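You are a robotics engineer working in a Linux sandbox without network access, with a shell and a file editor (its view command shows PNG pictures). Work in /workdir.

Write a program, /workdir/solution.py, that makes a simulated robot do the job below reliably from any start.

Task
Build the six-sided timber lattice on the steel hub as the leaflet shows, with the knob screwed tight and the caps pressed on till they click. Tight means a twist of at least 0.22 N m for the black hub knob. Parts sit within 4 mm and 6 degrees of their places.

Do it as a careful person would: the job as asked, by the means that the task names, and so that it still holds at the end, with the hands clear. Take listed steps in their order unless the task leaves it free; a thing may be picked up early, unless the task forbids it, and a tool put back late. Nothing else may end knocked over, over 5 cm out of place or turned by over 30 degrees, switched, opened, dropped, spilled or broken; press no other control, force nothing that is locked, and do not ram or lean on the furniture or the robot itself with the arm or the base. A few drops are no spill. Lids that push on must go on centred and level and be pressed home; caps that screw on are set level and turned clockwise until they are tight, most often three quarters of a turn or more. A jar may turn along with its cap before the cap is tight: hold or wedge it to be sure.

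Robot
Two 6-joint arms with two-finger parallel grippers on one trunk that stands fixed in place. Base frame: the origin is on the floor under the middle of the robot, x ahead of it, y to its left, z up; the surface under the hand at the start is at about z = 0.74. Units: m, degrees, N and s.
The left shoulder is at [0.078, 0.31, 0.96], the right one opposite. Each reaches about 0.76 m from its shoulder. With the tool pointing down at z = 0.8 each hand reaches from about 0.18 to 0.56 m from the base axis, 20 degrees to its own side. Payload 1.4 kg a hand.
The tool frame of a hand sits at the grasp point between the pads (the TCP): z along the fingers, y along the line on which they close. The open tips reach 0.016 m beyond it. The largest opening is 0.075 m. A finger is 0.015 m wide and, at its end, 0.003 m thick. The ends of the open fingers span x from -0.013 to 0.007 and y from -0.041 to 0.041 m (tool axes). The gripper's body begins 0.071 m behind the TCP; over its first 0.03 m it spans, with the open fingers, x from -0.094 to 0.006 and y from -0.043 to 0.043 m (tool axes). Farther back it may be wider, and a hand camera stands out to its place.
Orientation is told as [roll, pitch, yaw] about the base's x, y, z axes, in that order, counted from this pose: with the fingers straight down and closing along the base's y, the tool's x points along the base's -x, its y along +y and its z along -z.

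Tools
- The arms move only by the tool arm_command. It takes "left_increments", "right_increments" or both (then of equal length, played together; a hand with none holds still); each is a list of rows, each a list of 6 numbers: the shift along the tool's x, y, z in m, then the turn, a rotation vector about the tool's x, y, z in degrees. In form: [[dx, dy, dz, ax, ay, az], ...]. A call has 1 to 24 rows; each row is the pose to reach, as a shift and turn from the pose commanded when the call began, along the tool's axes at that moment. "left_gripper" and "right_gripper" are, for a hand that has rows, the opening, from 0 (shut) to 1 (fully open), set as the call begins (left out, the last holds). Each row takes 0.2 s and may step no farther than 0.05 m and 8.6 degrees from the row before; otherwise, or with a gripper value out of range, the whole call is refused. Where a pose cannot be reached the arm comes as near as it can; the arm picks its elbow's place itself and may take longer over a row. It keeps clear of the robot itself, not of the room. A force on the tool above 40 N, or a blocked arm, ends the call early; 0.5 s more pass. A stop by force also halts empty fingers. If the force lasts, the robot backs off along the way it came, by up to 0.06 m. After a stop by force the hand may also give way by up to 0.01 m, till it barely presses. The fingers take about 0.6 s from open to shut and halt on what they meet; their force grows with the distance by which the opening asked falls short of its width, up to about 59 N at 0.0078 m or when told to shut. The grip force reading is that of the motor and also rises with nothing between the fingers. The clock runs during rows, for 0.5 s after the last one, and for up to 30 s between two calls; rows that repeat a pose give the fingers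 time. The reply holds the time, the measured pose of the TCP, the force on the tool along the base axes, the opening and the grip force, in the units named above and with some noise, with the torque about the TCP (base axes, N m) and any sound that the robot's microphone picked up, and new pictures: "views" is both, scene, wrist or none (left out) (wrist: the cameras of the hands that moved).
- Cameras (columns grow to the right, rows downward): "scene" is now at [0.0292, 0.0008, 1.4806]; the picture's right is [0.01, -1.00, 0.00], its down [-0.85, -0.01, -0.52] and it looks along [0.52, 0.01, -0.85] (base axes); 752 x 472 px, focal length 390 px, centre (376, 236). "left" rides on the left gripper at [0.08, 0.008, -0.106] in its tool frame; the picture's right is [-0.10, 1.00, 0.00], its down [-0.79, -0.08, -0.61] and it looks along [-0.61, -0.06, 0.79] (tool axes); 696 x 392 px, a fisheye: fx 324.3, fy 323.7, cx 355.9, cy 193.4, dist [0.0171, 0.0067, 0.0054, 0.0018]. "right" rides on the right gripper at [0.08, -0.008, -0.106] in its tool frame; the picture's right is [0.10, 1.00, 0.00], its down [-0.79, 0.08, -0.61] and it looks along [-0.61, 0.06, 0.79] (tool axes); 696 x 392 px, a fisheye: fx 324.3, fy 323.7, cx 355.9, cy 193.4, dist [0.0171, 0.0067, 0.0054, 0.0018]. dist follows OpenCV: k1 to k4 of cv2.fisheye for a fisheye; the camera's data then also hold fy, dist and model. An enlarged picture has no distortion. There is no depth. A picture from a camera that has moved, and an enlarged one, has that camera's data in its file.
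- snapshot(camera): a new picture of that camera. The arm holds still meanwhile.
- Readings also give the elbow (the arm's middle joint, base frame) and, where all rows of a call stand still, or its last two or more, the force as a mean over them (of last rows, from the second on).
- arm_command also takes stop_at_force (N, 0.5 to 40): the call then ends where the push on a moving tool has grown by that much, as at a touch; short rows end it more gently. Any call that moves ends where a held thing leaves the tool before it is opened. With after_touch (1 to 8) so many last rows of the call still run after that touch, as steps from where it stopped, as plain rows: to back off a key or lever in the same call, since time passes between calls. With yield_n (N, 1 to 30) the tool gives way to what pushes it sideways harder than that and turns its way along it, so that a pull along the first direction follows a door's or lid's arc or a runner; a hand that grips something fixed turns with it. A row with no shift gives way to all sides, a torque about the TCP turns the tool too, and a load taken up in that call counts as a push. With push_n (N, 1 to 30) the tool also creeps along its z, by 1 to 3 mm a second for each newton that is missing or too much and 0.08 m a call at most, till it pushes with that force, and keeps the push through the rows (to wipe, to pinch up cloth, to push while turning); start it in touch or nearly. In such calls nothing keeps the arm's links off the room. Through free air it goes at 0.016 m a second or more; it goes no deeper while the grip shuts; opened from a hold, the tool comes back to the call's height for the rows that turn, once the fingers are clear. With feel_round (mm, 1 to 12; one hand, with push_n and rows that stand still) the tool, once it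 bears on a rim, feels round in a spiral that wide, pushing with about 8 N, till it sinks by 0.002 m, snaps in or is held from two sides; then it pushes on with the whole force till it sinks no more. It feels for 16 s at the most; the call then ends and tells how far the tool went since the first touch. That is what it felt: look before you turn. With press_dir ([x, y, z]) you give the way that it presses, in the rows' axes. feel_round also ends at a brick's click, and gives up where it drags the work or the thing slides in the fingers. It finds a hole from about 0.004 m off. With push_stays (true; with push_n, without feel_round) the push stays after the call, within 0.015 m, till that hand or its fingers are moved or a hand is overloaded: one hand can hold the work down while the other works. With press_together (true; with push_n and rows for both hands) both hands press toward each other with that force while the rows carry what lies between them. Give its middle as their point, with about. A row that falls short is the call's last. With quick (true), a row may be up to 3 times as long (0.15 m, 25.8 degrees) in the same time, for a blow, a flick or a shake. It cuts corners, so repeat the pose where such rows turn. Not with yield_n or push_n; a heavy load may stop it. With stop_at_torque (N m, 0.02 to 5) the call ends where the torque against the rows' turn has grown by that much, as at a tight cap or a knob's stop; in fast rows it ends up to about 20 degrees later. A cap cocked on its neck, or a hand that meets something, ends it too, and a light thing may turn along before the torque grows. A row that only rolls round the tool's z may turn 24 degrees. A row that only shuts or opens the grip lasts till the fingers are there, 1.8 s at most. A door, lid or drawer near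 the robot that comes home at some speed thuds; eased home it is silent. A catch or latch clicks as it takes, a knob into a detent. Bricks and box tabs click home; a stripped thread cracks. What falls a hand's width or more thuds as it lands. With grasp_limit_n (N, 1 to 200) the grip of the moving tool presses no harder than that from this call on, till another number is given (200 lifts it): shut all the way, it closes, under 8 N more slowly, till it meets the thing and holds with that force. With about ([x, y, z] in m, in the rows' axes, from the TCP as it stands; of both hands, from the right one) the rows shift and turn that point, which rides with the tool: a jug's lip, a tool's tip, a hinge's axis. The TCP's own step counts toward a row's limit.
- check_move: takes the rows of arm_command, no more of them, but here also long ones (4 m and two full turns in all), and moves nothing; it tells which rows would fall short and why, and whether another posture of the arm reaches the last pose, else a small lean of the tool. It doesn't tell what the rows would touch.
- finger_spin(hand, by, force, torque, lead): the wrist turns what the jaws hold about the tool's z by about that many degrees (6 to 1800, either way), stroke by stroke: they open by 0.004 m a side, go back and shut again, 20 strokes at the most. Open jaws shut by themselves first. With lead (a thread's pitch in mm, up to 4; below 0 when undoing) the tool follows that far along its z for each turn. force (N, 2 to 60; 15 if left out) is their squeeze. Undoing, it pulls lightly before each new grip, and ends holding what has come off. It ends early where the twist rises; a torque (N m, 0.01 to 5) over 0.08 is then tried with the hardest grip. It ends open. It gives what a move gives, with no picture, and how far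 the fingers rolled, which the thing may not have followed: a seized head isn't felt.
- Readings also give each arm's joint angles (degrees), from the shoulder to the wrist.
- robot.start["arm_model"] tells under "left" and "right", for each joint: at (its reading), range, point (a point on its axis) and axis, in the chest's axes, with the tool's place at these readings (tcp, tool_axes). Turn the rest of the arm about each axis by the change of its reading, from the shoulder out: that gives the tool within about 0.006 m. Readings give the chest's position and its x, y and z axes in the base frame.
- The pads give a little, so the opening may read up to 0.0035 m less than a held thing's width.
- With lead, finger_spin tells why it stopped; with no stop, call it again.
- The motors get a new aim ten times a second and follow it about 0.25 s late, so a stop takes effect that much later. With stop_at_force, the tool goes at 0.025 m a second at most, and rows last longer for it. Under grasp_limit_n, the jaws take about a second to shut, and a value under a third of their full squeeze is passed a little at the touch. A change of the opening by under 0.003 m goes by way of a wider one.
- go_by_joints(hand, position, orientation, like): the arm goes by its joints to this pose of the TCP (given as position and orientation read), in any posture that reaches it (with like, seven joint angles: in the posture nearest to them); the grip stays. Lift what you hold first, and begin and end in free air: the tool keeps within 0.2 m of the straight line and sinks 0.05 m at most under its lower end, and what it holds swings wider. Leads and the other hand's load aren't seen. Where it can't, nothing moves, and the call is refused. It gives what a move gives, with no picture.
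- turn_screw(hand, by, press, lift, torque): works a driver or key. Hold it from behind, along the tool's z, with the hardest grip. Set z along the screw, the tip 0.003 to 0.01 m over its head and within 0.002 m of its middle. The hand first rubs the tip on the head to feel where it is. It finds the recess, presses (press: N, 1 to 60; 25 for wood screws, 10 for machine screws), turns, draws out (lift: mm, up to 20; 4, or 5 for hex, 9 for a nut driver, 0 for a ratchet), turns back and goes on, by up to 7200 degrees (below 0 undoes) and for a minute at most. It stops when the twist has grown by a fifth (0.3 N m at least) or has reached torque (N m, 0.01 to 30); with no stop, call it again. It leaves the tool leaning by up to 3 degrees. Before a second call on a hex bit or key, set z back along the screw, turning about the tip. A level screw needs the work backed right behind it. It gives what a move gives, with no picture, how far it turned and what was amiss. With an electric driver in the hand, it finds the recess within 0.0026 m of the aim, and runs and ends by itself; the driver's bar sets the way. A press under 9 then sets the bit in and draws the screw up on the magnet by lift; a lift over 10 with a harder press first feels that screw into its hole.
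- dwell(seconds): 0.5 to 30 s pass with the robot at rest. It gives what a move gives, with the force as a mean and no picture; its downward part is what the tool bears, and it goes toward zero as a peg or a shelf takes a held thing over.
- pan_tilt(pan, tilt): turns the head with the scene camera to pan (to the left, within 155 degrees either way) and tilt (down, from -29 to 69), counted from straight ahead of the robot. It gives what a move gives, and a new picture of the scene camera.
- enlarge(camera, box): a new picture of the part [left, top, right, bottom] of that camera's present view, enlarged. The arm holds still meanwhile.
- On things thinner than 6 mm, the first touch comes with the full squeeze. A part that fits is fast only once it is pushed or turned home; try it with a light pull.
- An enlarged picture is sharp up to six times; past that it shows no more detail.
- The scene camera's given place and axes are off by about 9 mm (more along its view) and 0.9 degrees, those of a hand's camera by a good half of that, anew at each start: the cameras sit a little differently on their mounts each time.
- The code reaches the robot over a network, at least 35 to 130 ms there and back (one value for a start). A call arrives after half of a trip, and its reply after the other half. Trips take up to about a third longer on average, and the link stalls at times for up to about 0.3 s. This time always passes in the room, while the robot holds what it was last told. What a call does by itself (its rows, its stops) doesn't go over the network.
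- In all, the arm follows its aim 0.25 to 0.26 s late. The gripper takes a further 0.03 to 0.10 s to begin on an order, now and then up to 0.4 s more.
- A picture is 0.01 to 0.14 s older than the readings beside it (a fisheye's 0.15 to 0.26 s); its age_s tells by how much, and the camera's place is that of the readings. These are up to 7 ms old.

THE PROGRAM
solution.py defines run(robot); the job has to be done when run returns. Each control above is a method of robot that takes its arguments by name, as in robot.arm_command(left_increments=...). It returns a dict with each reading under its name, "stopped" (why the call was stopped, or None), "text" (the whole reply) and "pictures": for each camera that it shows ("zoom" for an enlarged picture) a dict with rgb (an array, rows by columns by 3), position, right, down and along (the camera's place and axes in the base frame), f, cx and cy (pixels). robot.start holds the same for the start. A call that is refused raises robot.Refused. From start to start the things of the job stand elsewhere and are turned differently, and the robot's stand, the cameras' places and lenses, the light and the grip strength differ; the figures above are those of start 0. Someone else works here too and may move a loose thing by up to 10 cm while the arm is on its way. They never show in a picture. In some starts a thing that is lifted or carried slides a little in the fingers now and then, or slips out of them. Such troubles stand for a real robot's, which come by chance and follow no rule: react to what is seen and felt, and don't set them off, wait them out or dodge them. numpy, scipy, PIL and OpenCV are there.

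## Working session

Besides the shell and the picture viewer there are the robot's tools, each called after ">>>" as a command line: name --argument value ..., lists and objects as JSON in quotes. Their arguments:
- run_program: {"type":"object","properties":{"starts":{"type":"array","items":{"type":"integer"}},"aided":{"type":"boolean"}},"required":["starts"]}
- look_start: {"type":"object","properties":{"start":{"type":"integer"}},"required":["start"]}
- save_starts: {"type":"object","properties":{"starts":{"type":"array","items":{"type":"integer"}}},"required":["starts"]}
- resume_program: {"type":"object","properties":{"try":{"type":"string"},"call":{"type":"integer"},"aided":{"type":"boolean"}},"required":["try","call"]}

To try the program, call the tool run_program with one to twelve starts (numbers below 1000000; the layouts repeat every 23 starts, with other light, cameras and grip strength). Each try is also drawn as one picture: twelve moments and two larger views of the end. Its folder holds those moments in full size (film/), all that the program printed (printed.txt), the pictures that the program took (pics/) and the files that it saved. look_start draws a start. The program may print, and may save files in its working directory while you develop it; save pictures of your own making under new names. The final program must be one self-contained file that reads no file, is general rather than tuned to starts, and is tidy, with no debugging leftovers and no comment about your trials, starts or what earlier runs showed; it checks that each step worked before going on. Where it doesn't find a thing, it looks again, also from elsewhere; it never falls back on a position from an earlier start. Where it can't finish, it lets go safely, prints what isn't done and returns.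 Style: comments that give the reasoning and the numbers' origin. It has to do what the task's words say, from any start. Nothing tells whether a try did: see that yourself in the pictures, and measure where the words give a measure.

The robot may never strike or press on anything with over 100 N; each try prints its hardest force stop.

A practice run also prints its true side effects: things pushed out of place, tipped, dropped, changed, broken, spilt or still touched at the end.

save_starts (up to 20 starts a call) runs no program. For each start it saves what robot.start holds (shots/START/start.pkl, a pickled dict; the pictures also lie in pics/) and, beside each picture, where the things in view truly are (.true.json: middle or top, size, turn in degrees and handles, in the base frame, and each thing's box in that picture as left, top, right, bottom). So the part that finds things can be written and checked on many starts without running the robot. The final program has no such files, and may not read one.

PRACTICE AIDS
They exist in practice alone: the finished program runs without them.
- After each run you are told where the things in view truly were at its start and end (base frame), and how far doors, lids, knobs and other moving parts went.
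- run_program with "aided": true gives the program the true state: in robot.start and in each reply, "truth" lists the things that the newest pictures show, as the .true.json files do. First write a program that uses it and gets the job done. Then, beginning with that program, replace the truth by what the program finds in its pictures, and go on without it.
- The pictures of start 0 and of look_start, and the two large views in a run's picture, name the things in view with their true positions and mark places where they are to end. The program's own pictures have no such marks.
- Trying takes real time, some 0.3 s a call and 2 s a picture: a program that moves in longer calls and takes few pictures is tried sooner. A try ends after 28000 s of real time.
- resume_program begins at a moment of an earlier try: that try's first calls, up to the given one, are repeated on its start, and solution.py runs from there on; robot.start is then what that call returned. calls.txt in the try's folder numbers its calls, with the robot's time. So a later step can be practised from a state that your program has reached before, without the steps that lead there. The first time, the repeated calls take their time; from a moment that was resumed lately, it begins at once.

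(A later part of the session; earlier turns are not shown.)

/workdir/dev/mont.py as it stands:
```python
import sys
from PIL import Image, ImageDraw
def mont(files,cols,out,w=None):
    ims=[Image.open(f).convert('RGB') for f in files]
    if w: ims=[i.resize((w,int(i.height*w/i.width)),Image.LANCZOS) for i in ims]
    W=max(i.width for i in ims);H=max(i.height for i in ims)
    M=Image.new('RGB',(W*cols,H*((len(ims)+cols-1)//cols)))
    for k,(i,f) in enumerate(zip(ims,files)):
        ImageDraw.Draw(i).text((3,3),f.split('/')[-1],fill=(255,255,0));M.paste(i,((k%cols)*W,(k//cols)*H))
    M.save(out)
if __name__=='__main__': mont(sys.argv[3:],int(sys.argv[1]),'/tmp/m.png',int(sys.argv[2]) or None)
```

```bash
cd /workdir; cat src/a80*.py src/a90*.py
```

```text
# ----------------------------------------------------------------------------
# Grasps, seats, and the choice of the next move
# ----------------------------------------------------------------------------

PLAY = 6 * MM   # between each open finger and the part


def grasp_pose(x, y, yaw, tilt, floor):
    """The tool's pose on a part: closing level, its fingers leaning forward (away from the
    camera) by tilt, the pads' ends at x, y and their lowest corner at the height floor."""
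    rotation = spin(yaw)[:3, :3] @ turn(-tilt * Y) @ FINGERS_DOWN
    height = floor + FINGER_TIP * np.cos(tilt) + 6.5 * MM * abs(np.sin(tilt))
    return pose(rotation, np.r_[(x, y) - 11 * MM * rotation[:2, 2], height])


class Grasps:
    """The ways to hold one kind, apart from those that only differ by one of its turns.
    Costs are counted so that 1 is a little worse and 6 as bad as one more move."""

    TILTS = np.array([0, 12, -12, 24, -22, 36, 46, 54, 60, 66]) * DEG

    def __init__(self, kind, grips):
        """A grip is x, y, yaw, floor, width, cost, and the most tilt at which it can seat the part."""
        self.kind, rows = kind, []
        for (x, y, yaw, floor, width, cost, steepest), tilt in itertools.product(grips, self.TILTS):
            tool = grasp_pose(x, y, yaw, tilt, floor)
            points = apply(tool, HAND_POINTS[:, :3] + np.outer(HAND_POINTS[:, 3] * (width + PLAY), Y))
            if kind.shape.gap(points).min() > 0.5 * MM and points[HAND_POINTS[:, 2] < -20 * MM, 2].min() > 8 * MM:
                rows.append((tool, width, cost + (tilt / (30 * DEG)) ** 2, abs(tilt) <= steepest))
        self.tools, self.widths, self.costs, self.seating = map(np.array, zip(*rows))


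def make_grasps():
    # Bars are best held in the middle, where a push on a peg can't swivel them between the pads.
    spoke = [(x * MM, 0, yaw, 8 * MM, 22 * MM, ((x + 15) / 35) ** 2, 40 * DEG if -32 < x < 32 else -1)
             for x in (-62, -45, -30, -15, 0, 15, 30, 62) for yaw in (0, np.pi)]
    # By its pin a spoke can be taken from any side, and with the arm stretched out nearly level.
    spoke += [(SPOKE_PIN, 0, yaw * DEG, floor * MM, 2 * PIN_RADIUS, cost, -1)
              for yaw in range(0, 360, 20) for floor, cost in ((32, 4), (44, 6))]
    lath = [(x * MM, 0, 0, 1.5 * MM, 24 * MM, (x / 35) ** 2, 40 * DEG if abs(x) < 50 else -1) for x in range(-75, 76, 15)]
    hub = [(0, 0, yaw * DEG, PEG_TOP + 2 * MM, 2 * PIN_RADIUS, 0, -1) for yaw in (0, 15, 30, 45)]
    return {HUB: Grasps(HUB, hub), SPOKE: Grasps(SPOKE, spoke), LATH: Grasps(LATH, lath),
            KNOB: Grasps(KNOB, [(0, 0, 0, 8 * MM, 46 * MM, 0, 0)]),
            CAP: Grasps(CAP, [(0, 0, 0, 2.5 * MM, 19 * MM, 0, 40 * DEG)])}


def make_rakes():
    """Where shut fingers can reach over a bar that lies across their way, and pull it nearer."""
    def behind(sides, floor):
        return [(x * MM, side * y * MM, side * yaw * DEG, floor, 0, (y - 20) / 4 + ((yaw - 90) / 40) ** 2, -1)
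                for side in sides for x in (-60, -30, 0, 30, 60) for y in (20, 26, 32) for yaw in range(30, 151, 20)]

    return {LATH: Grasps(LATH, behind([1], 2 * MM)), SPOKE: Grasps(SPOKE, behind([1, -1], 15 * MM))}


GRASPS, RAKES = make_grasps(), make_rakes()


class Seat:
    """A part's place on the hub, and the leaflet's step that fills it."""

    def __init__(self, step, kind, number, local, travel):
        self.step, self.kind, self.number, self.local = step, kind, number, local
        self.travel = travel   # how far the part slides down its pins
        self.part = None


def make_seats():
    seats = [Seat(3, KNOB, 0, shift(z=SPOKE_HEIGHT), STUD_TOP - SPOKE_HEIGHT)]
    for number in range(6):
        ray, layer = spin(number * 60 * DEG), number % 2
        height, top = SPOKE_HEIGHT + layer * LATH_HEIGHT, SPOKE_HEIGHT + 2 * LATH_HEIGHT
        chord = ray @ spin(30 * DEG) @ flat(PIN_CIRCLE * np.cos(30 * DEG), 0, 90 * DEG, height)
        seats += [Seat(2, SPOKE, number, ray @ shift(SPOKE_CIRCLE), PEG_TOP - 8.1 * MM),
                  Seat(4 + layer, LATH, number, chord, PIN_TOP - height),
                  Seat(6, CAP, number, ray @ shift(PIN_CIRCLE, 0, top), PIN_TOP - top)]
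    return sorted(seats, key=lambda seat: seat.step)


class Move:
    """One part taken from where it lies to a seat, or to another place on the bench."""

    def __init__(self, cost, arm, part, table, grasp, taken, put, seat=None, place=None):
        self.cost, self.arm, self.part, self.seat, self.place = cost, arm, part, seat, place
        self.width, turns = table.widths[grasp], part.kind.turns
        self.grasp = turns[taken] @ table.tools[grasp]    # the tool's pose on the part
        self.turn = turns[put] @ inverse(turns[taken])    # the part's pose on its seat or place


class Planner:
    """Chooses the next move from what is known now."""

    EXTRA_MOVE = 6
    CLEARING = LATTICE_RADIUS + 30 * MM   # the lattice, and room for a finger beside it

    def __init__(self, arms, bench, parts, seats, site=None):
        self.arms, self.bench, self.seats, self.site = arms, bench, seats, site
        self.hub = parts[0]
        self.loose = [part for part in parts[1:] if part.known and part.seat is None]
        self.room = Room(bench, [part for part in parts if part.known])
        self.takes = {}

    @staticmethod
    def postures(arm, tools):
        """The cost of the arm's posture; it must also be able to lift the tool by 3 cm."""
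        shape, tools = tools.shape[:-2], tools.reshape(-1, 4, 4)
        joints, room = arm.reach(tools)
        costs = 3 * ramp(room, 35 * DEG, 0) ** 2 + (joints[:, 5] / (2 * np.pi / 3)) ** 2
        fit = np.flatnonzero(room > 2 * DEG)
        costs[room <= 2 * DEG] = np.inf
        costs[fit[arm.reach(shift(z=0.03) @ tools[fit])[1] < 0]] = np.inf
        return costs.reshape(shape)

    def rate(self, arm, table, places, grasps, ignore=None):
        """For each place and grasp the least cost, and the turn of the part that has it. With
        ignore left out, only the arm's reach counts, not what is in the hand's way."""
        tools = places[:, None, None] @ table.kind.turns @ table.tools[grasps, None]
        costs = self.postures(arm, tools)
        fit = np.nonzero(np.isfinite(costs))
        if ignore is not None and len(fit[0]):
            widths = table.widths[grasps][fit[1]]
            gaps = np.minimum(*(self.room.hand_gaps(arm, tools[fit], widths + play, ignore) for play in (0, 2 * PLAY)))
            costs[fit] += np.where(gaps > 0, 4 * ramp(gaps, 10 * MM, 0) ** 2, np.inf)
        return costs.min(2), costs.argmin(2)

    def taking(self, arm, part):
        """The grasps with which this arm can take the part where it lies: indices, costs, turns."""
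        if (arm, part) not in self.takes:
            table = GRASPS[part.kind]
            costs, turns = self.rate(arm, table, part.pose[None], np.arange(len(table.tools)), [part])
            grasps = np.flatnonzero(np.isfinite(costs[0]))
            self.takes[arm, part] = grasps, (costs[0] + table.costs)[grasps], turns[0, grasps]
        return self.takes[arm, part]

    def seating(self, arm, seats):
        """For each seat and grasp, the cost and turn at which this arm can fill it."""
        kind = seats[0].kind
        table, places = GRASPS[kind], self.site @ np.array([seat.local for seat in seats])
        costs, turns = np.full((len(seats), len(table.tools)), np.inf), np.zeros((len(seats), len(table.tools)), int)
        # What lies loose in the lattice's place will be gone by then.
        ignore = [part for part in self.loose if self.in_the_way(part)] + [self.hub] * (not self.hub_in_place())
        costs[:, table.seating], turns[:, table.seating] = self.rate(arm, table, places, np.flatnonzero(table.seating), ignore)
        return costs, turns

    def hub_in_place(self):
        return norm(self.hub.pose[:2, 3] - self.site[:2, 3]) < 1e-6

    def in_the_way(self, part, radius=CLEARING):
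        return norm(apply(part.pose, part.kind.shape.points)[:, :2] - self.site[:2, 3]).min() < radius

    def choose_site(self):
        """Where to build: the arms should reach all seats, and few things should have to give way."""
        front = self.bench.corners()[:, 0].min()
        # All pins must be over the bench when their caps are pressed on, and clear of the robot's plate.
        nearest = max(front + PIN_CIRCLE, 0.37)
        sites = flat(*grid(nearest + np.arange(0, 0.07, 0.015), np.arange(-0.12, 0.121, 0.02), np.arange(0, 60, 10) * DEG), TABLE)
        sites = np.concatenate([[self.hub.pose], sites])
        depth, between_ends = self.bench.behind_leaflet(sites[:, :2, 3])
        costs = self.EXTRA_MOVE * (np.arange(len(sites)) > 0) + 100 * ramp(sites[:, 0, 3], nearest - 0.001, nearest - 0.02)
        costs += 100 * ramp(np.maximum(-depth, -between_ends), 0.21, 0.15) ** 2
        for part in self.loose:
            if part.kind is not SPOKE:
                distances = norm(apply(part.pose, part.kind.shape.points)[:, :2] - sites[:, None, :2, 3]).min(1)
                costs += self.EXTRA_MOVE * ramp(distances, self.CLEARING + 0.01, self.CLEARING - 0.005)
        for seat in self.seats:
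            table = GRASPS[seat.kind]
            grasps = np.flatnonzero(table.seating & (table.costs < 2))
            side = np.sign(np.median([part.pose[1, 3] for part in self.loose if part.kind is seat.kind] or [0]))
            costs += np.min([(self.rate(arm, table, sites @ seat.local, grasps)[0] + table.costs[grasps]).min(1)
                             + self.EXTRA_MOVE * (arm.side == -side) for arm in self.arms], 0).clip(0, 50)
        return sites[costs.argmin()]

    def to_seat(self, seats):
        """The best direct move onto one of the seats that are due, of a plan that fills them all."""
        parts = [part for part in self.loose if part.kind is seats[0].kind]
        moves = {}
        for arm in self.arms:
            seat_costs, seat_turns = self.seating(arm, seats)
            for row, part in enumerate(parts):
                grasps, costs, turns = self.taking(arm, part)
                for column, seat in enumerate(seats if len(grasps) else ()):
                    total = costs + seat_costs[column, grasps]
                    best, known = total.argmin(), moves.get((row, column))
                    if total[best] < (known.cost if known else 2 * self.EXTRA_MOVE):
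                        moves[row, column] = Move(total[best], arm, part, GRASPS[part.kind], grasps[best], turns[best],
                                                  seat_turns[column, grasps[best]], seat=seat)
        table = np.tile([self.EXTRA_MOVE * (4.0 if seat.step == seats[0].step else 2.0) for seat in seats], (len(parts), 1))
        for pair, move in moves.items():
            table[pair] = move.cost
        planned = [moves[pair] for pair in zip(*linear_sum_assignment(table)) if pair in moves]
        due = [move for move in planned if move.seat.step == seats[0].step and self.room.load_gaps(
            move.part.kind, (self.site @ move.seat.local)[None], set(self.room.things) - set(self.loose) | {move.part}) > 5 * MM]
        return min(due, key=lambda move: move.cost - 10 * self.in_the_way(move.part), default=None)

    def to_place(self, part, places, bonus=0.0):
        """The best move of a part to one of these places on the bench, each with its own extra cost."""
        moves = []
        for arm in self.arms:
            grasps, costs, turns = self.taking(arm, part)
            keep = np.argsort(costs)[:24]
            if not len(keep) or not len(places):
                continue
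            grasps, costs, turns = grasps[keep], costs[keep], turns[keep]
            extra = bonus + np.zeros(len(places))
            hopeful = np.argsort(extra + (costs + self.rate(arm, GRASPS[part.kind], places, grasps)[0]).min(1))[:12]
            put_costs, put_turns = self.rate(arm, GRASPS[part.kind], places[hopeful], grasps, [part])
            total = extra[hopeful, None] + costs + put_costs
            row, column = np.unravel_index(total.argmin(), total.shape)
            if np.isfinite(total[row, column]):
                moves.append(Move(total[row, column], arm, part, GRASPS[part.kind], grasps[column], turns[column],
                                  put_turns[row, column], place=places[hopeful[row]]))
        return min(moves, key=lambda move: move.cost, default=None)

    def aside(self, part, due=None):
        """A move to a free place outside the lattice's, from where the part can go straight to
        most seats of its kind, and surely to one of those of the step that is due."""
        kind, random = part.kind, np.random.default_rng(len(self.loose))
        places = flat(*random.uniform((0.22, -0.65, 0), (0.65, 0.65, 2 * np.pi), (2500, 3)).T, TABLE)
        points = apply(places, kind.shape.points)[..., :2]
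        places = places[(self.bench.inside(points).min(1) > 15 * MM) & self.bench.in_view(places[:, :2, 3])
                        & (norm(points - self.site[:2, 3]).min(1) > self.CLEARING + 8 * MM)]
        gaps = self.room.load_gaps(kind, places, [part])
        places, gaps = places[gaps > 12 * MM][:400], gaps[gaps > 12 * MM][:400]
        seats = [seat for seat in self.seats if seat.kind is kind and seat.part is None]
        onward = np.full((len(places), len(seats)), 3.0 * self.EXTRA_MOVE)
        for arm in self.arms:
            seat_costs = self.seating(arm, seats)[0] + GRASPS[kind].costs
            grasps = np.flatnonzero(seat_costs.min(0) < self.EXTRA_MOVE)
            if len(grasps) and len(places):
                costs = self.rate(arm, GRASPS[kind], places, grasps)[0][:, None] + seat_costs[:, grasps]
                onward = np.minimum(onward, costs.min(2))
        distances = norm(places[:, :2, 3] - part.pose[:2, 3])
        costs = onward.mean(1) + 4 * ramp(gaps, Room.FAR, 12 * MM) + 3 * distances
        return self.to_place(part, places, costs + 3 * onward[:, [seat.step == due for seat in seats]].min(1) if due else costs)

    def rake(self, part):
        """A pull that brings a bar nearer; the move's place is where the bar should come to."""
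        moves = []
        for arm in self.arms if part.kind in RAKES else ():
            table = RAKES[part.kind]
            grasps = np.arange(len(table.tools))
            costs, turns = self.rate(arm, table, part.pose[None], grasps, [])
            for way, length in itertools.product((0, 0.5, -0.5), (0.07, 0.04)):
                place = shift(*apply(spin(way), length * unit((arm.linkage.base - part.pose[:3, 3]) * (1, 1, 0)))) @ part.pose
                total = costs[0] + table.costs + abs(way) - 50 * length
                total += 8 * ramp(self.room.load_gaps(part.kind, place[None], [part])[0], 10 * MM, -5 * MM)
                # The fingers must be behind the bar, as seen along the pull.
                sides = (part.kind.turns[turns[0]] @ table.tools)[:, 1, 3] * (inverse(part.pose) @ place)[1, 3]
                total[sides >= 0] = np.inf
                if np.isfinite(total.min()):
                    best = total.argmin()
                    moves.append(Move(total[best], arm, part, table, best, turns[0, best], turns[0, best], place=place))
        return min(moves, key=lambda move: move.cost, default=None)

    def next_move(self):
        """The move that is due, or None if the hand can't take any of the parts that are."""
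        seats = [seat for seat in self.seats if seat.part is None]
        seats = [seat for seat in seats if seat.kind is seats[0].kind]
        if self.hub_in_place():
            blocking = [part for part in self.loose if self.in_the_way(part) and part.kind is not seats[0].kind]
        else:
            blocking = [part for part in self.loose if self.in_the_way(part) and
                        (part.kind is not SPOKE or self.in_the_way(part, HUB_RADIUS + 15 * MM))]
        for part in blocking:
            move = self.aside(part) or self.rake(part)
            if move:
                return move
        if not self.hub_in_place():
            return self.to_place(self.hub, self.site[None])
        move = self.to_seat(seats)
        if move:
            return move
        parts = [part for part in self.loose if part.kind is seats[0].kind]
        parts = [part for part in parts if self.in_the_way(part)] or parts
        for moves in ((self.aside(part, seats[0].step) for part in parts), map(self.rake, parts)):
            move = min(filter(None, moves), key=lambda move: move.cost, default=None)
            if move:
                return move
        return None

# ----------------------------------------------------------------------------
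# Moving an arm
# ----------------------------------------------------------------------------

class Setback(Exception):
    """A step didn't work; the program has to look round and plan anew."""


def line(a, b, step):
    """The poses after a on the straight way to b, at most step (m) apart, or a like turn."""
    way = step_of(inverse(a) @ b)
    count = int(np.ceil(max(norm(way[:3]), 0.25 * norm(way[3:]), 1e-9) / step))
    return [between(a, b, (k + 1) / count) for k in range(count)]


class Arm(Hand):
    """A soft joint only moves once its command is ahead of it by what its friction takes. So
    each joint's command leads by that much while it moves, and by the bend that a load causes."""

    SLACK = np.array([0.22, 0.38, 0.3, 0.33, 0.4, 0.35]) * DEG
    STIFFNESS = np.array([80, 80, 80, 10, 10, 10])   # N m for each radian

    def __init__(self, call, belief, start, name):
        super().__init__(belief, start, name)
        self.call = call
        self.command = self.reading   # rows count from the pose last commanded, which isn't told
        self.held = None

    def aim(self, reading, lead=0.0, push=0.0):
        """The command that holds the tool at a reading, pushing down with that force."""
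        joints = self.linkage.angles(reading)
        tool, jacobian, _ = self.linkage.forward(joints)
        lead = lead + jacobian[2] * (9.81 * self.load - push) / self.STIFFNESS
        return self.linkage.forward(joints + lead)[0] @ inverse(tool) @ reading

    def play(self, commands, opening=None, **options):
        """Send these commanded poses, in as many rows and calls as the robot's limits ask for."""
        poses = [self.command]
        for command in commands:
            way = step_of(inverse(poses[-1]) @ command)
            count = int(max(norm(way[:3]) / 0.047, norm(way[3:]) / (8 * DEG))) + 1
            poses += [between(poses[-1], command, (k + 1) / count) for k in range(count)]
        if opening is not None:
            options[self.name + "_gripper"] = float(np.clip(opening / FULL_OPENING, 0, 1))
        views = options.pop("views", "none")
        for first in range(1, len(poses), 24):
            chunk = poses[first:first + 24]
            rows = [(step_of(inverse(self.command) @ T) / spread(1000, 1)).tolist() for T in chunk]
            reply = self.call("arm_command", **{self.name + "_increments": rows}, **options,
                              views=views if first + 24 >= len(poses) else "none")
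            self.command = chunk[-1]
            if reply["stopped"]:
                self.command = self.aim(self.reading)
                raise Setback(f"the {self.name} arm was stopped: {reply['stopped']}")
        return reply

    def follow(self, readings, wait=2, free=True, **options):
        """Go through these readings, wait there for so many rows, and ease off."""
        at, sides, commands = self.linkage.angles(self.reading), np.zeros(6), []
        for reading, joints in zip(readings, self.linkage.solve(np.array(readings))[0]):
            moving = abs(joints - at) > 0.04 * DEG
            sides, at = np.where(moving, np.sign(joints - at), sides), np.where(moving, joints, at)
            commands.append(self.aim(reading, sides * self.SLACK))
        reply = self.play(commands + commands[-1:] * wait + [self.aim(readings[-1])], **options)
        if free:   # then what the tool is off by is partly an error of the command as counted here
            self.command = between(self.command, self.aim(self.reading), 0.4)
        return reply

    def go(self, *tools, step=12 * MM, **options):
        """Go straight through these true poses, all of them near."""
        readings = [self.reading]
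        for tool in tools:
            readings += readings[-1:] + line(readings[-1], self.reading_for(tool), step)
        return self.follow(readings[2:], **options)

    def off(self, tool):
        """How far the tool is from a pose, with turns counted at 7 cm from it."""
        way = step_of(inverse(tool) @ self.pose)
        return np.hypot(norm(way[:3]), 0.07 * norm(way[3:]))

    def settle(self, tool, tolerance, tries=3):
        for _ in range(tries):
            if self.off(tool) > tolerance:
                self.go(tool, wait=1)
        return self.off(tool)

    def grip(self, opening, **options):
        reply = self.play([self.command] * 3, opening, **options)
        return reply

    def raised(self, tool, height, inward=0.0):
        """The tool raised by that much, and drawn in as far as asked or as its reach demands."""
        toward = (self.linkage.base - tool[:3, 3]) * (1, 1, 0)
        steps = np.clip(norm(toward) - 0.3, 0, inward) + np.arange(40) * 5 * MM
        tools = shift(*np.outer(steps, unit(toward)).T) @ shift(z=height) @ tool
        return tools[np.argmax(self.reach(tools)[1] > 3 * DEG)]

    def swing(self, stations):
        """Readings on the way by the joints through these readings, slowing down at each."""
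        joints, readings = self.linkage.solve(np.array(stations))[0], []
        for a, b, first, last in zip(stations, stations[1:], joints, joints[1:]):
            length = max(norm(b[:3, 3] - a[:3, 3]) / 0.028, abs(last - first).max() / (4.5 * DEG))
            if length > 0.02:
                count = int(length) + 2
                parts = 0.5 - 0.5 * np.cos(np.pi * np.arange(1, count) / count)
                readings += [self.linkage.forward(first + part * (last - first))[0] for part in parts] + [b]
        return readings or stations[-1:]

    def travel(self, tool, room, opening=None, **options):
        """Go to a pose in free air by the lowest way that keeps 2 cm from everything."""
        start, best = self.pose, (np.inf, None, 0)
        width = max(self.opening, opening or 0)
        for lift, inward in sorted(itertools.product((-1, 0, 0.03, 0.06, 0.1, 0.16), (0, 0.1, 0.2)), key=sum):
            top = max(start[2, 3], tool[2, 3]) + lift
            corners = [self.raised(end, max(top - end[2, 3], 0), inward) for end in (start, tool)]
            readings = self.swing([self.reading, *map(self.reading_for, corners + [tool])])
            tools = np.array([start] + [self.model(self.linkage.angles(T), T, self.belief.x)[0] for T in readings])
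            gaps = room.hand_gaps(self, tools, width, [self.held])
            if self.held:
                places = tools @ self.held.local
                gaps = np.min([gaps, room.load_gaps(self.held.kind, places, [self.held]),
                               apply(places, self.held.kind.shape.points)[..., 2].min(1) - TABLE], 0)
            # Near the ends, no more room can be asked for than they have themselves.
            wanted = np.min([gaps[end] + 0.25 * norm(tools[:, :3, 3] - tools[end, :3, 3]) for end in (0, -1)], 0)
            lack = (np.minimum(wanted, 20 * MM) - gaps).max()
            if lack < best[0]:
                best = lack, readings, gaps.min() - min(gaps[0], 0)
            if lack < 2 * MM:
                break
        if best[2] < -1 * MM:
            raise Setback(f"the {self.name} hand has no clear way")
        return self.follow(best[1], opening=opening, **options)
```

```bash
cd /workdir; cat src/b10*.py src/b20*.py dev/harness.py dev/main.py
```

```text
# ----------------------------------------------------------------------------
# Keeping track of the parts
# ----------------------------------------------------------------------------

class Workshop:
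    """The robot and the parts, and the ways to look at them."""

    def __init__(self, robot):
        self.robot, self.belief = robot, Belief()
        self.head = Frame(self.belief, np.eye(4), None, spread(np.array([7, 7, 11]), 0.7))
        self.parts = [Part(self.belief, kind) for kind in KINDS for _ in range(kind.count)]
        self.hub, self.seats = self.parts[0], make_seats()
        self.arms = [Arm(self.call, self.belief, robot.start, name) for name in ("left", "right")]
        self.bench, self.head_hues, self.heard = None, None, []

    def call(self, name, **arguments):
        reply = getattr(self.robot, name)(**arguments)
        if "left_position" in reply:
            for arm in self.arms:
                arm.read(reply)
        self.heard += [text for text in reply["text"].splitlines() if text.startswith(("sound", "heard"))]
        return reply

    def known(self):
        return [part for part in self.parts if part.known]

    def lattice(self):
        return [self.hub] + [seat.part for seat in self.seats if seat.part]

    def room(self):
        return Room(self.bench, self.known())

    def screens(self):
        return [(shape, frame, np.eye(4)) for arm in self.arms
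                for shape, frame in [(PALM, arm)] + [(finger.kind.shape, finger) for finger in arm.fingers]]

    def head_sight(self, data):
        picture = Picture(data)
        self.head.anchor = picture.pose
        self.head_hues = picture.bench_hues(picture.pose, self.head_hues)
        picture.classify(self.head_hues)
        return Sight(picture, self.head, self.known(), self.screens())

    def hand_sight(self, arm, data):
        picture = Picture(data)
        arm.bench = picture.bench_hues(picture.pose, arm.bench)
        picture.classify(arm.bench)
        return Sight(picture, arm.camera, self.known(), self.screens())

    def zoom(self, wide, point, width=200):
        """The head's view of the neighbourhood of a point, enlarged."""
        size = np.array([wide.width, wide.height])
        half = np.rint(size * width / wide.width / 2)
        middle = np.clip(np.rint(wide.project(apply(inverse(self.head.pose), point))), half, size - half)
        box = [int(edge) for edge in (*(middle - half), *(middle + half))]
        return self.head_sight(self.call("enlarge", camera="scene", box=box)["pictures"]["zoom"])

    def park(self, arm):
        """Beside the shoulder, the arm is out of the head's view and of the other arm's way."""
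        tool = flat(0.12, arm.side * 0.58, arm.side * 60 * DEG, 1.0) @ pose(FINGERS_DOWN)
        if arm.off(tool) < 0.08:
            return
        if self.bench:
            arm.travel(tool, self.room(), wait=0)
        else:
            arm.follow(arm.swing([arm.reading, arm.raised(arm.reading, max(1 - arm.reading[2, 3], 0)), tool]), wait=0)

    def survey(self):
        """Find the bench, and all parts whose places aren't known, with the head's camera."""
        for arm in self.arms:
            self.park(arm)
        wide = self.head_sight(self.call("pan_tilt", pan=0, tilt=58)["pictures"]["scene"])
        self.bench = Bench(wide.picture, self.head)
        close = None
        for kind in KINDS:
            missing = [part for part in self.parts if part.kind is kind and not part.known]
            wide.things = self.known()
            places = wide.spot(kind, self.bench.in_view, len(missing) + 2) if missing else []
            for place, pixel in [(place, self.bench.pixels(place[:3, 3])) for place in places]:
                if not missing:
                    break
                place[:3, 3] = wide.picture.ground(self.head.pose, pixel)
                seen = apply(inverse(self.head.pose) @ place, kind.shape.points)
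                if close is None or not close.picture.inside(close.picture.project(seen), 15).all():
                    close = self.zoom(wide.picture, place[:3, 3])
                close.things = self.known()
                if close.identify(missing[0], place):
                    missing.pop(0)

    def calibrate(self, arm):
        """Learn where the camera sits from the fingers, and the arm's errors from the parts."""
        for y, z, yaw, tilt, opening in ((0.3, 0.93, 10, 0, 75), (0.14, 0.9, -65, 15, 30), (0.3, 0.88, 45, 25, 50)):
            tool = flat(0.38, arm.side * y, arm.side * yaw * DEG, z) @ pose(turn(-tilt * DEG * Y) @ FINGERS_DOWN)
            reply = arm.travel(tool, self.room(), opening * MM, wait=4, views="wrist")
            sight = self.hand_sight(arm, reply["pictures"][arm.name])
            close = self.call("enlarge", camera=arm.name, box=[206, 110, 506, 380])["pictures"]["zoom"]
            Sight(self.hand_sight(arm, close).picture, arm.camera, arm.fingers, [(PALM, arm, np.eye(4))]).fit(arm.fingers)
            sight.fit(sight.visible(self.known()), 3)

    def see(self, arm, reply=None):
        """Bring what the hand's camera shows up to date, and tell which parts it has confirmed."""
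        reply = reply or arm.play([arm.command], views="wrist")
        sight, good = self.hand_sight(arm, reply["pictures"][arm.name]), {}
        if arm.held:
            good = sight.track([arm.held], arm.held, (spread(0.2, 0.2), spread(np.array([4, 0.5, 4]), 5), spread(10, 15)), level=False)
        visible = sight.visible([part for part in self.known() if part is not arm.held])
        nearest = sorted(visible, key=lambda part: norm(part.pose[:3, 3] - arm.pose[:3, 3]))
        lattice = [part for part in nearest if part in self.lattice()][:8]
        loose = [part for part in nearest if part not in self.lattice()][:10 - len(lattice)]
        for part in [self.hub] + loose:
            part.loosen(sliding(0.1, 0.1), level=True)
        good |= sight.fit(lattice + loose)
        clear = [part for part in lattice if visible[part].share > 0.5]
        if sum(part in good for part in clear) < len(clear) / 2:
            good |= sight.track(lattice, self.hub, (sliding(4, 3), sliding(15, 10)), (len(clear) + 1) // 2)
        for part in loose:
            if part not in good and visible[part].share > 0.5:
                good |= sight.track([part], part, (sliding(4, 4), sliding(15, 15)))
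        self.sight = sight
        return good

    def viewpoint(self, arm, tool, height, things):
        """A pose about that far above the tool's, from where the hand's camera shows these things best."""
        room, camera, best = self.room(), arm.camera.local, (-np.inf, None)
        picture = Picture(self.robot.start["pictures"][arm.name])
        level = spin(heading(tool @ spin(90 * DEG)))
        others = [(part.kind.shape, part.pose) for part in self.known() if part is not arm.held]
        for x, y in itertools.product((0, -0.05, 0.05), repeat=2):
            view = arm.raised(shift(*apply(level, (x, y, 0))) @ tool, height)
            if arm.reach(view[None])[1][0] < 0:
                continue
            screens = [(PALM, view)] + [(part.kind.shape, view @ part.local) for part in [*arm.fingers, arm.held] if part]
            shares = [Outline(picture, view @ camera, thing.kind, thing.pose,
                              screens + [other for other in others if other[0] is not thing.kind.shape]).share
                      for thing in things]
            merit = min(np.mean(shares), 0.75) - 3 * np.hypot(x, y)
            merit -= 3 * ramp(room.hand_gaps(arm, view[None], arm.opening, [arm.held])[0], 15 * MM, 0)
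            best = max(best, (merit, view), key=lambda pair: pair[0])
        return arm.raised(tool, height) if best[1] is None else best[1]

# ----------------------------------------------------------------------------
# The job
# ----------------------------------------------------------------------------

class Job(Workshop):
    def __init__(self, robot):
        super().__init__(robot)
        self.site = None

    def other(self, arm):
        return self.arms[1 - self.arms.index(arm)]

    def approach(self, move):
        """Look at the part from above its grasp, and go down round it."""
        arm, part = move.arm, move.part
        self.park(self.other(arm))
        before, opening = part.pose, move.width + 2 * PLAY if move.width else 0
        view = self.viewpoint(arm, part.pose @ move.grasp, 0.07, [part])
        if part not in self.see(arm, arm.travel(view, self.room(), opening, wait=3, views="wrist")):
            part.known = False
            raise Setback(f"a {part.kind.name} isn't where it was")
        if norm(apply(inverse(before) @ part.pose, part.kind.shape.points) - part.kind.shape.points).max() > 12 * MM:
            raise Setback(f"a {part.kind.name} has moved")
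        tool = part.pose @ move.grasp
        arm.travel(shift(z=0.03) @ tool, self.room(), wait=1)
        arm.go(tool)
        if arm.settle(tool, 1.5 * MM, 2) > 4 * MM:
            raise Setback(f"the fingers don't get down beside a {part.kind.name}")

    def take(self, move):
        arm, part = move.arm, move.part
        self.approach(move)
        arm.grip(0)
        if not -5 * MM < arm.opening - move.width < 4 * MM:
            part.known = False
            raise Setback(f"the fingers have missed a {part.kind.name}")
        # The pads centre the part and square it; along them, it stays where it was.
        part.hand_over(arm)
        local = inverse(move.grasp)
        doubt = np.kron(np.eye(2), abs(local[:3, :3].T)) @ spread(np.array([0.5, 2, 0.5]), np.array([2, 1, 2]))
        part.loosen(doubt)
        part.assume(local, np.kron(np.eye(2), abs(local[:3, :3].T)) @ spread(np.array([5, 0.5, 5]), np.array([1, 5, 2])))
        arm.held, arm.load = part, part.kind.mass
        arm.go(shift(z=0.03) @ arm.pose, wait=0)

    def tool_for(self, arm, place):
        return place @ inverse(arm.held.local)

    def see_held(self, arm, reply=None):
        good = self.see(arm, reply)
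        if arm.held not in good:
            raise Setback(f"the {arm.held.kind.name} isn't seen in the fingers")
        return good

    def let_go(self, arm, parent):
        part, arm.held = arm.held, None
        part.hand_over(parent)
        arm.load = 0.0
        arm.play([arm.aim(arm.reading)] * 2)
        arm.grip(arm.opening + 2 * PLAY + 2 * MM)
        return part

    def put(self, move):
        """Set the held part down on the bench."""
        arm, place = move.arm, move.place @ move.turn
        view = arm.raised(self.tool_for(arm, place), 0.035)
        self.see_held(arm, arm.travel(view, self.room(), wait=3, views="wrist"))
        tool = self.tool_for(arm, place)
        arm.go(shift(z=0.015) @ tool, shift(z=-1.5 * MM) @ tool, step=8 * MM, free=False)
        part = self.let_go(arm, None)
        x, y, _ = part.pose[:3, 3]
        part.put(flat(x, y, heading(part.pose), TABLE), None, sliding(3, 3))
        arm.go(shift(z=0.03) @ arm.pose, wait=0)

    def rake(self, move):
        arm, part = move.arm, move.part
        self.approach(move)
        pull = move.place[:3, 3] - part.pose[:3, 3]
        arm.go(shift(*pull) @ arm.pose, free=False)
        arm.go(shift(*(-0.01 * unit(pull))) @ arm.pose, shift(*(0.04 * UP - 0.01 * unit(pull))) @ arm.pose, wait=0)
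        part.known = False

    def seat_pose(self, move):
        return self.hub.pose @ move.seat.local @ move.turn

    def line_up(self, move):
        """Bring the held part to 4 mm above where it starts onto its pins."""
        arm, seat = move.arm, move.seat
        above = shift(z=seat.travel + 4 * MM)
        view = self.viewpoint(arm, self.tool_for(arm, self.seat_pose(move)), 0.07, self.bearers(seat))
        good = self.see_held(arm, arm.travel(view, self.room(), wait=3, views="wrist"))
        if not any(part in good for part in self.lattice()):
            raise Setback("the lattice isn't where it was")
        tool = self.tool_for(arm, self.seat_pose(move))
        arm.travel(shift(z=0.015) @ above @ tool, self.room(), wait=0)
        self.see_held(arm, arm.go(above @ tool, wait=3, views="wrist"))
        tool = self.tool_for(arm, self.seat_pose(move))
        arm.settle(above @ tool, 0.8 * MM)
        return tool

    def bearers(self, seat):
        """The parts whose pins a seat is on."""
        if seat.kind in (SPOKE, KNOB):
            return [self.hub]
        numbers = (seat.number, (seat.number + (seat.kind is LATH)) % 6)
        return [other.part for other in self.seats if other.kind is SPOKE and other.number in numbers]

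    def mount(self, move):
        arm, seat = move.arm, move.seat
        tool = self.line_up(move)
        arm.go(shift(z=-2 * MM) @ tool, step=4 * MM, free=False)
        self.note("down", arm, move)
        part = self.let_go(arm, self.hub)
        self.hub.loosen(sliding(1, 1), level=True)
        part.put(seat.local @ move.turn, self.hub, spread(np.array([1.5, 1.5, 4]), 2))
        seat.part, part.seat = part, seat
        arm.go(shift(z=0.03) @ arm.pose, wait=0)
        view = self.viewpoint(arm, tool, 0.07, [part])
        good = self.see(arm, arm.travel(view, self.room(), wait=3, views="wrist"))
        self.note("after %s" % (part in good), arm, move)

    def plan(self):
        if self.site is None:
            self.site = Planner(self.arms, self.bench, self.parts, self.seats).choose_site()
            self.built_on = norm(self.site[:2, 3] - self.hub.pose[:2, 3]) < 1e-6
        if self.built_on:
            self.site = self.hub.pose
        return Planner(self.arms, self.bench, self.parts, self.seats, self.site).next_move()

    def step(self):
        if len(self.known()) < len(self.parts):
            self.survey()
        move = self.plan()
        self.note("move", move.arm, move)
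        if not move.width:
            return self.rake(move)
        self.take(move)
        if move.seat:
            return self.mount(move)
        self.put(move)
        self.built_on |= move.part is self.hub

    def begin(self):
        self.survey()
        for arm in self.arms:
            self.calibrate(arm)
            self.park(arm)

# ---- development harness
import pickle,time,sys,os,traceback,io
np.set_printoptions(precision=1,suppress=True,linewidth=200,floatmode='fixed')
class _P(pickle.Pickler):
    def persistent_id(s,o):
        if isinstance(o,Kind): return ('kind',(list(KINDS)+FINGERS).index(o))
        if isinstance(o,type) and o.__name__ in globals() and globals()[o.__name__] is o and o.__module__ in('<run_path>','__main__','lib','builtins_') : return ('cls',o.__name__)
        if o is _G.get('robot'): return ('robot',0)
        if getattr(o,'__name__','')=='call' and hasattr(o,'__self__'): return ('call',0)
        if isinstance(o,Sight): return ('none',0)
class _U(pickle.Unpickler):
    def persistent_load(s,p):
        return {'kind':lambda:(list(KINDS)+FINGERS)[p[1]],'cls':lambda:globals()[p[1]],'robot':lambda:_G.get('robot'),'call':lambda:None,'none':lambda:None}[p[0]]()
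_G={'robot':object(),'n':0,'pics':0,'err':[]}
def dump(job,name):
    p=job.bench.picture;keep=p.colour,p.hues,p.tones;p.colour=p.hues=p.tones=None
    def red(o): return (object.__new__,(type(o),),o.__dict__)
    class PP(_P):
        def reducer_override(s,o):
            if not isinstance(o,type) and globals().get(type(o).__name__) is type(o) and hasattr(o,'__dict__'): return (np.ndarray.__new__.__self__ and __import__('copyreg')._reconstructor,(type(o),object,None),o.__dict__)
            return NotImplemented
    with open(name,'wb') as f: PP(f).dump(job)
    p.colour,p.hues,p.tones=keep
def load(name):
    job=_U(open(name,'rb')).load()
    for a in job.arms: a.call=job.call
    return job
LOG=open('log.txt','w') if os.path.basename(os.getcwd())!='dev' else sys.stdout
def say(*a): print('[%d]'%_G['n'],*a,file=LOG,flush=True)
def mmdeg(T): return step_of(T)/spread(1,1)
_call=Workshop.call
def call(self,name,**kw):
    r=_call(self,name,**kw);_G['n']+=1;_G['t']=r.get('time',_G.get('t'))
    if 'truth' in r: _G['truth']=r['truth']
    ex=[l for l in r['text'].split('\n') if not l.startswith(('time','left_','right_','chest','head pan')) and 'joints allow' not in l]
    if ex and name!='enlarge': say('  >',name,' | '.join(ex)[:400])
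    return r
Workshop.call=call
_follow=Arm.follow
def follow(self,readings,wait=2,free=True,**kw):
    q0=self.linkage.angles(self.reading);r=_follow(self,readings,wait,free,**kw)
    _G['err'].append((self.name,free,wait,len(readings),self.load,q0,self.linkage.angles(readings[-1]),self.linkage.angles(self.reading),(self.reading-readings[-1])[:3,3],self.linkage.angles(readings[max(-3,-len(readings))])))
    return r
Arm.follow=follow
def shot(job,sight,good,tag):
    im=np.ascontiguousarray(sight.picture.colour[...,::-1]).astype(np.uint8);im=(255*(im/255.)**.7).astype(np.uint8)
    for t,o in sight.outlines(list(sight.visible(job.known())),job.belief.x).items():
        for p in o.pixel[::2]: cv2.circle(im,tuple(int(a) for a in np.round(p*16)),10,(0,255,0) if t in good else (0,0,255),-1,cv2.LINE_AA,4)
    cv2.putText(im,'%d %s'%(_G['n'],tag),(5,20),0,.6,(0,255,255),2);cv2.imwrite('s%04d.jpg'%_G['n'],im)
_see=Workshop.see
def see(self,arm,reply=None,*a,**kw):
    h=arm.held;l0=h.local if h else None;T0=arm.pose;hub0=self.hub.pose;t0=time.process_time()
    good=_see(self,arm,reply,*a,**kw);shot(self,self.sight,good,arm.name)
    rel=lambda T,H:inverse(H)@T
    say('  see',' '.join('%s%d'%(t.kind.name[0].upper() if t is h else t.kind.name[0],o.quality*100) for t,o in good.items()),'| arm',(arm.pose-T0)[:3,3]*1e3,'hub',(self.hub.pose-hub0)[:2,3]*1e3,*(('held',mmdeg(inverse(l0)@h.local)) if h else ()),'%.1fs'%(time.process_time()-t0))
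    return good
Workshop.see=see
def note(self,tag,arm,move):
    p=move.part
    if tag=='move':
        say('MOVE',p.kind.name,self.parts.index(p),arm.name,'seat %d'%move.seat.number if move.seat else 'to %s'%(move.place[:2,3]*1e3),'from',p.pose[:2,3]*1e3,'tilt %.0f'%(np.arccos(np.clip(-move.grasp[2,2],-1,1))/DEG),'at',move.grasp[:3,3]*1e3,'w %.0f cost %.1f t %s'%(move.width*1e3,move.cost,_G['t']))
    else: say(' ',tag,'off',mmdeg(inverse(self.seat_pose(move))@p.pose),'F',arm.force,'op %.1f'%(arm.opening*1e3))
Job.note=note
def begin(robot,state=None):
    _G['robot']=robot
    if state:
        job=load(state);_G['n']=int(state.split('_')[-1][:-4])
        robot.start.setdefault('pictures',{}).update(pickle.load(open('/workdir/shots/0/start.pkl','rb'))['pictures']);_G['t']=0
        return job
    job=Job(robot);job.begin();say('begun',len(job.known()));return job
def steps(job,until=lambda job:False,most=60,setbacks=1):
    try:
        for k in range(most):
            dump(job,'state_%d.pkl'%_G['n'])
            if until(job) or all(s.part for s in job.seats): break
            try: job.step()
            except Setback as e:
                say('SETBACK',e);print('SETBACK',_G['n'],e);setbacks-=1
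                if setbacks<=0: break
                job.recover()
    finally: pickle.dump(_G['err'],open('err.pkl','wb'));print('calls',_G['n'],'cpu %.0f'%time.process_time(),'seated',sum(s.part is not None for s in job.seats))
def run(robot):
    job=begin(robot)
    steps(job,lambda j:all(s.part for s in j.seats if s.kind is SPOKE))
```

```bash
cd /workdir; ls runs/010_start1 runs/010_start1/film; cat runs/010_start1/log.txt; tail -15 runs/010_start1/calls.txt | cut -c1-300
```

```text
runs/010_start1:
calls.txt
err.pkl
film
film.png
log.txt
pics
printed.txt
s0034.jpg
s0040.jpg
s0046.jpg
s0051.jpg
s0056.jpg
s0062.jpg
s0067.jpg
s0074.jpg
s0082.jpg
s0087.jpg
s0092.jpg
solution.py
state_32.pkl
state_44.pkl
state_55.pkl
state_66.pkl
state_78.pkl
state_91.pkl

runs/010_start1/film:
00_0s.png
01_19s.png
02_34s.png
03_54s.png
04_75s.png
05_102s.png
06_113s.png
07_136s.png
08_163s.png
09_195s.png
10_223s.png
11_257s.png
[32] begun 20
[32] MOVE lath 8 right to [ 280.3 -236.2] from [ 272.9 -130.5] tilt 0 at [ 0.0  0.0 17.5] w 24 cost 1.3 t 75.0
[34]   see l72 l86 l84 l92 l92 | arm [ 0.8  1.6 -1.7] hub [0.3 0.1] 0.9s
[40]   see L98 k89 l86 l87 l98 | arm [ 0.9 -0.5 -0.3] hub [-0.1 -0.0] held [ 0.0 -0.2 -0.0 -0.1 -0.0 -0.2] 0.9s
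[44] MOVE lath 10 right to [ 487.4 -390.3] from [ 419.9 -169.2] tilt 0 at [ 0.0  0.0 17.5] w 24 cost 1.5 t 114.9
[46]   see l76 l90 l87 l88 l93 | arm [ 0.6  0.2 -0.6] hub [ 1.0 -0.1] 1.0s
[51]   see L87 l89 l88 l93 | arm [-0.7  1.3 -0.3] hub [0.1 0.0] held [-0.5 -0.2  0.0  0.1  0.2 -0.2] 0.7s
[55] MOVE lath 11 right to [ 299.7 -448.8] from [358.2 -81.3] tilt 0 at [ 0.0  0.0 17.5] w 24 cost 1.9 t 143.0
[56]   see h75 l72 l84 l80 | arm [0.4 2.1 0.1] hub [-0.1 -0.2] 0.9s
[62]   see L90 k93 l89 l91 | arm [-0.7  0.7 -0.3] hub [-0.2 -0.1] held [ 0.9 -0.1 -0.1 -0.1  0.1 -0.1] 0.9s
[66] MOVE lath 13 right to [ 638.7 -245.2] from [550.2  -1.3] tilt 24 at [-19.5   0.0  18.8] w 24 cost 4.1 t 172.0
[67]   see l90 l86 s96 l91 s86 | arm [ 1.3 -0.4  1.3] hub [0.1 0.0] 0.7s
[74]   see L90 l88 l87 l89 | arm [-1.1 -0.4 -0.5] hub [-0.3  0.2] held [ 0.0 -0.1  0.6  0.3  0.1 -0.1] 0.7s
[78] MOVE hub 0 left to [370.0 -20.0] from [366.8 109.6] tilt 0 at [ 0.0  0.0 41.4] w 8 cost 0.0 t 203.1
[82]   see h72 s88 s91 l83 k68 l86 | arm [2.4 0.2 1.2] hub [-0.0 -0.2] 1.0s
[87]   see H76 l79 k86 l89 | arm [-0.1  1.0 -2.3] hub [0.6 1.0] held [ 0.5 -0.7  1.0 -0.5 -0.5  0.2] 1.0s
[91] MOVE spoke 6 left seat 4 from [542.7 318.6] tilt 12 at [-17.3   0.0  25.0] w 22 cost 0.2 t 238.2
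[92]   see s93 c71 c85 s99 s89 | arm [-0.3  0.1  0.2] hub [0.0 0.0] 0.8s
[97]   > arm_command stopped in row 14 (left hand): the held thing left the tool; the commanded pose is now the measured one
[97] SETBACK the left arm was stopped: stopped in row 14 (left hand): the held thing left the tool; the commanded pose is now the measured one
83 222.5 s arm_command
84 224.4 s arm_command
85 225.8 s arm_command
86 227.3 s arm_command
87 230.8 s arm_command
88 234.4 s arm_command
89 235.5 s arm_command
90 236.7 s arm_command
91 238.2 s arm_command
92 245.2 s arm_command
93 247.8 s arm_command
94 249.6 s arm_command
95 251.1 s arm_command
96 252.5 s arm_command
97 256.9 s arm_command
```

View /workdir/start0/pics/000_scene.png

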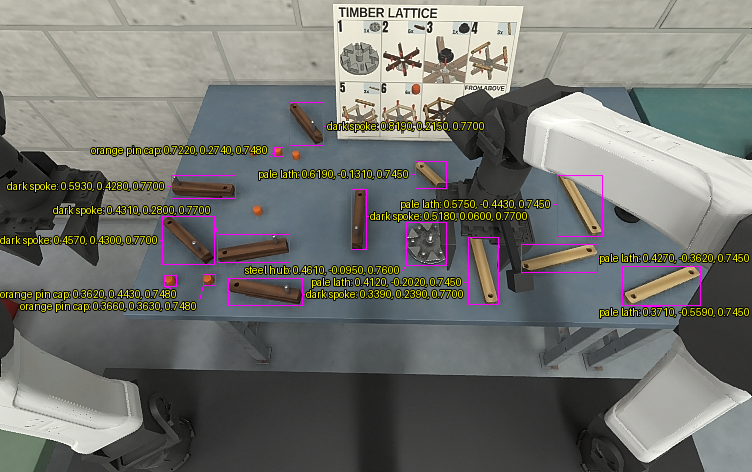

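```bash
cd /workdir; python3 dev/mont.py 2 700 runs/010_start1/s0092.jpg runs/010_start1/s0087.jpg runs/010_start1/film/10_223s.png runs/010_start1/film/11_257s.png; ls runs/010_start1/pics | tail; cat dev/lib.py
```

```text
089_right.json
089_right.png
097_right.json
097_right.png
107_left.json
107_left.png
113_left.json
113_left.png
119_left.json
119_left.png
import glob,pickle,sys,json,os,time
for _f in sorted(glob.glob('/workdir/src/a*.py')): exec(compile(open(_f).read(),_f,'exec'))
np.set_printoptions(precision=4,suppress=True,linewidth=170)
def shots(run):
    S=pickle.load(open(f'{run}/shots.pkl','rb'))
    for k,s in enumerate(S):
        s['data']=[dict(c,rgb=cv2.imread(f'{run}/v{k:03d}_{i}.png')[...,::-1].copy()) for i,c in enumerate(s['cams'])]
    return S
def draw(rgb,outs,scale=1,col=(0,255,0),im=None):
    if im is None: im=cv2.resize(np.ascontiguousarray(rgb[...,::-1]),None,fx=scale,fy=scale,interpolation=cv2.INTER_CUBIC)
    for o in outs:
        for p in o.pixel: cv2.circle(im,tuple(int(a) for a in np.round(((p+.5)*scale-.5)*16)),12,col,-1,cv2.LINE_AA,4)
    return im
def tile(ims,cols,out='/tmp/m.png',w=None):
    if w: ims=[cv2.resize(i,(w,i.shape[0]*w//i.shape[1]),interpolation=cv2.INTER_AREA) for i in ims]
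    H=max(i.shape[0] for i in ims);W=max(i.shape[1] for i in ims)
    M=np.zeros((H*((len(ims)+cols-1)//cols),W*cols,3),np.uint8)
    for k,i in enumerate(ims): M[k//cols*H:k//cols*H+i.shape[0],k%cols*W:k%cols*W+i.shape[1]]=i
    cv2.imwrite(out,M)
def start(s): return pickle.load(open(f'/workdir/shots/{s}/start.pkl','rb'))
def offline_survey(s):
    S=shots(f'/workdir/runs/008_start{s}');D=S[4]['data'];p=Picture(D[0]);b=p.bench_hues(p.pose,None);p.classify(b)
    B=Belief();cam=Frame(B,p.pose,None,spread(np.array([7,7,11]),.7));parts=[Part(B,k) for k in KINDS for _ in range(k.count)]
    bench=Bench(p,cam);Z=[Picture(d) for d in D[1:]];[z.classify(z.bench_hues(z.pose,b)) for z in Z]
    for kind in KINDS:
        cam.anchor=p.pose
        known=[q for q in parts if q.known];pl=Sight(p,cam,known).spot(kind,bench.in_view,kind.count+2);pix=[bench.pixels(T[:3,3]) for T in pl]
        for px,T in zip(pix,pl):
            free=[q for q in parts if q.kind is kind and not q.known]
            if not free: continue
            T[:3,3]=p.ground(bench.eye(),px)
            def off(z): cam.anchor=z.pose;return norm((z.project(apply(inverse(cam.pose),T[:3,3]))/(z.width,z.height)-.5))
            z=min(Z,key=off);cam.anchor=z.pose
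            sg=Sight(z,cam,[q for q in parts if q.known]);sg.GOOD=.2;sg.identify(free[0],T)
    cam.anchor=p.pose
    return S,B,cam,parts,bench
def offline_state(s):
    o=pickle.load(open('/workdir/dev/off.pkl','rb'))[s];p=Picture.__new__(Picture);p.__dict__.update(o['pic'])
    B=Belief();cam=Frame(B,p.pose);parts=[Part(B,k) for k in KINDS for _ in range(k.count)];arms=[Hand(B,start(s),h) for h in('left','right')]
    B.x,B.P=o['x'],o['P']
    for q,a in zip(parts,o['anchors']): q.anchor=a;q.known=True
    bench=Bench.__new__(Bench);bench.picture,bench.camera,bench.corner_pixels,bench.foot_pixels=p,cam,o['cp'],o['fp']
    return B,arms,parts,bench
```

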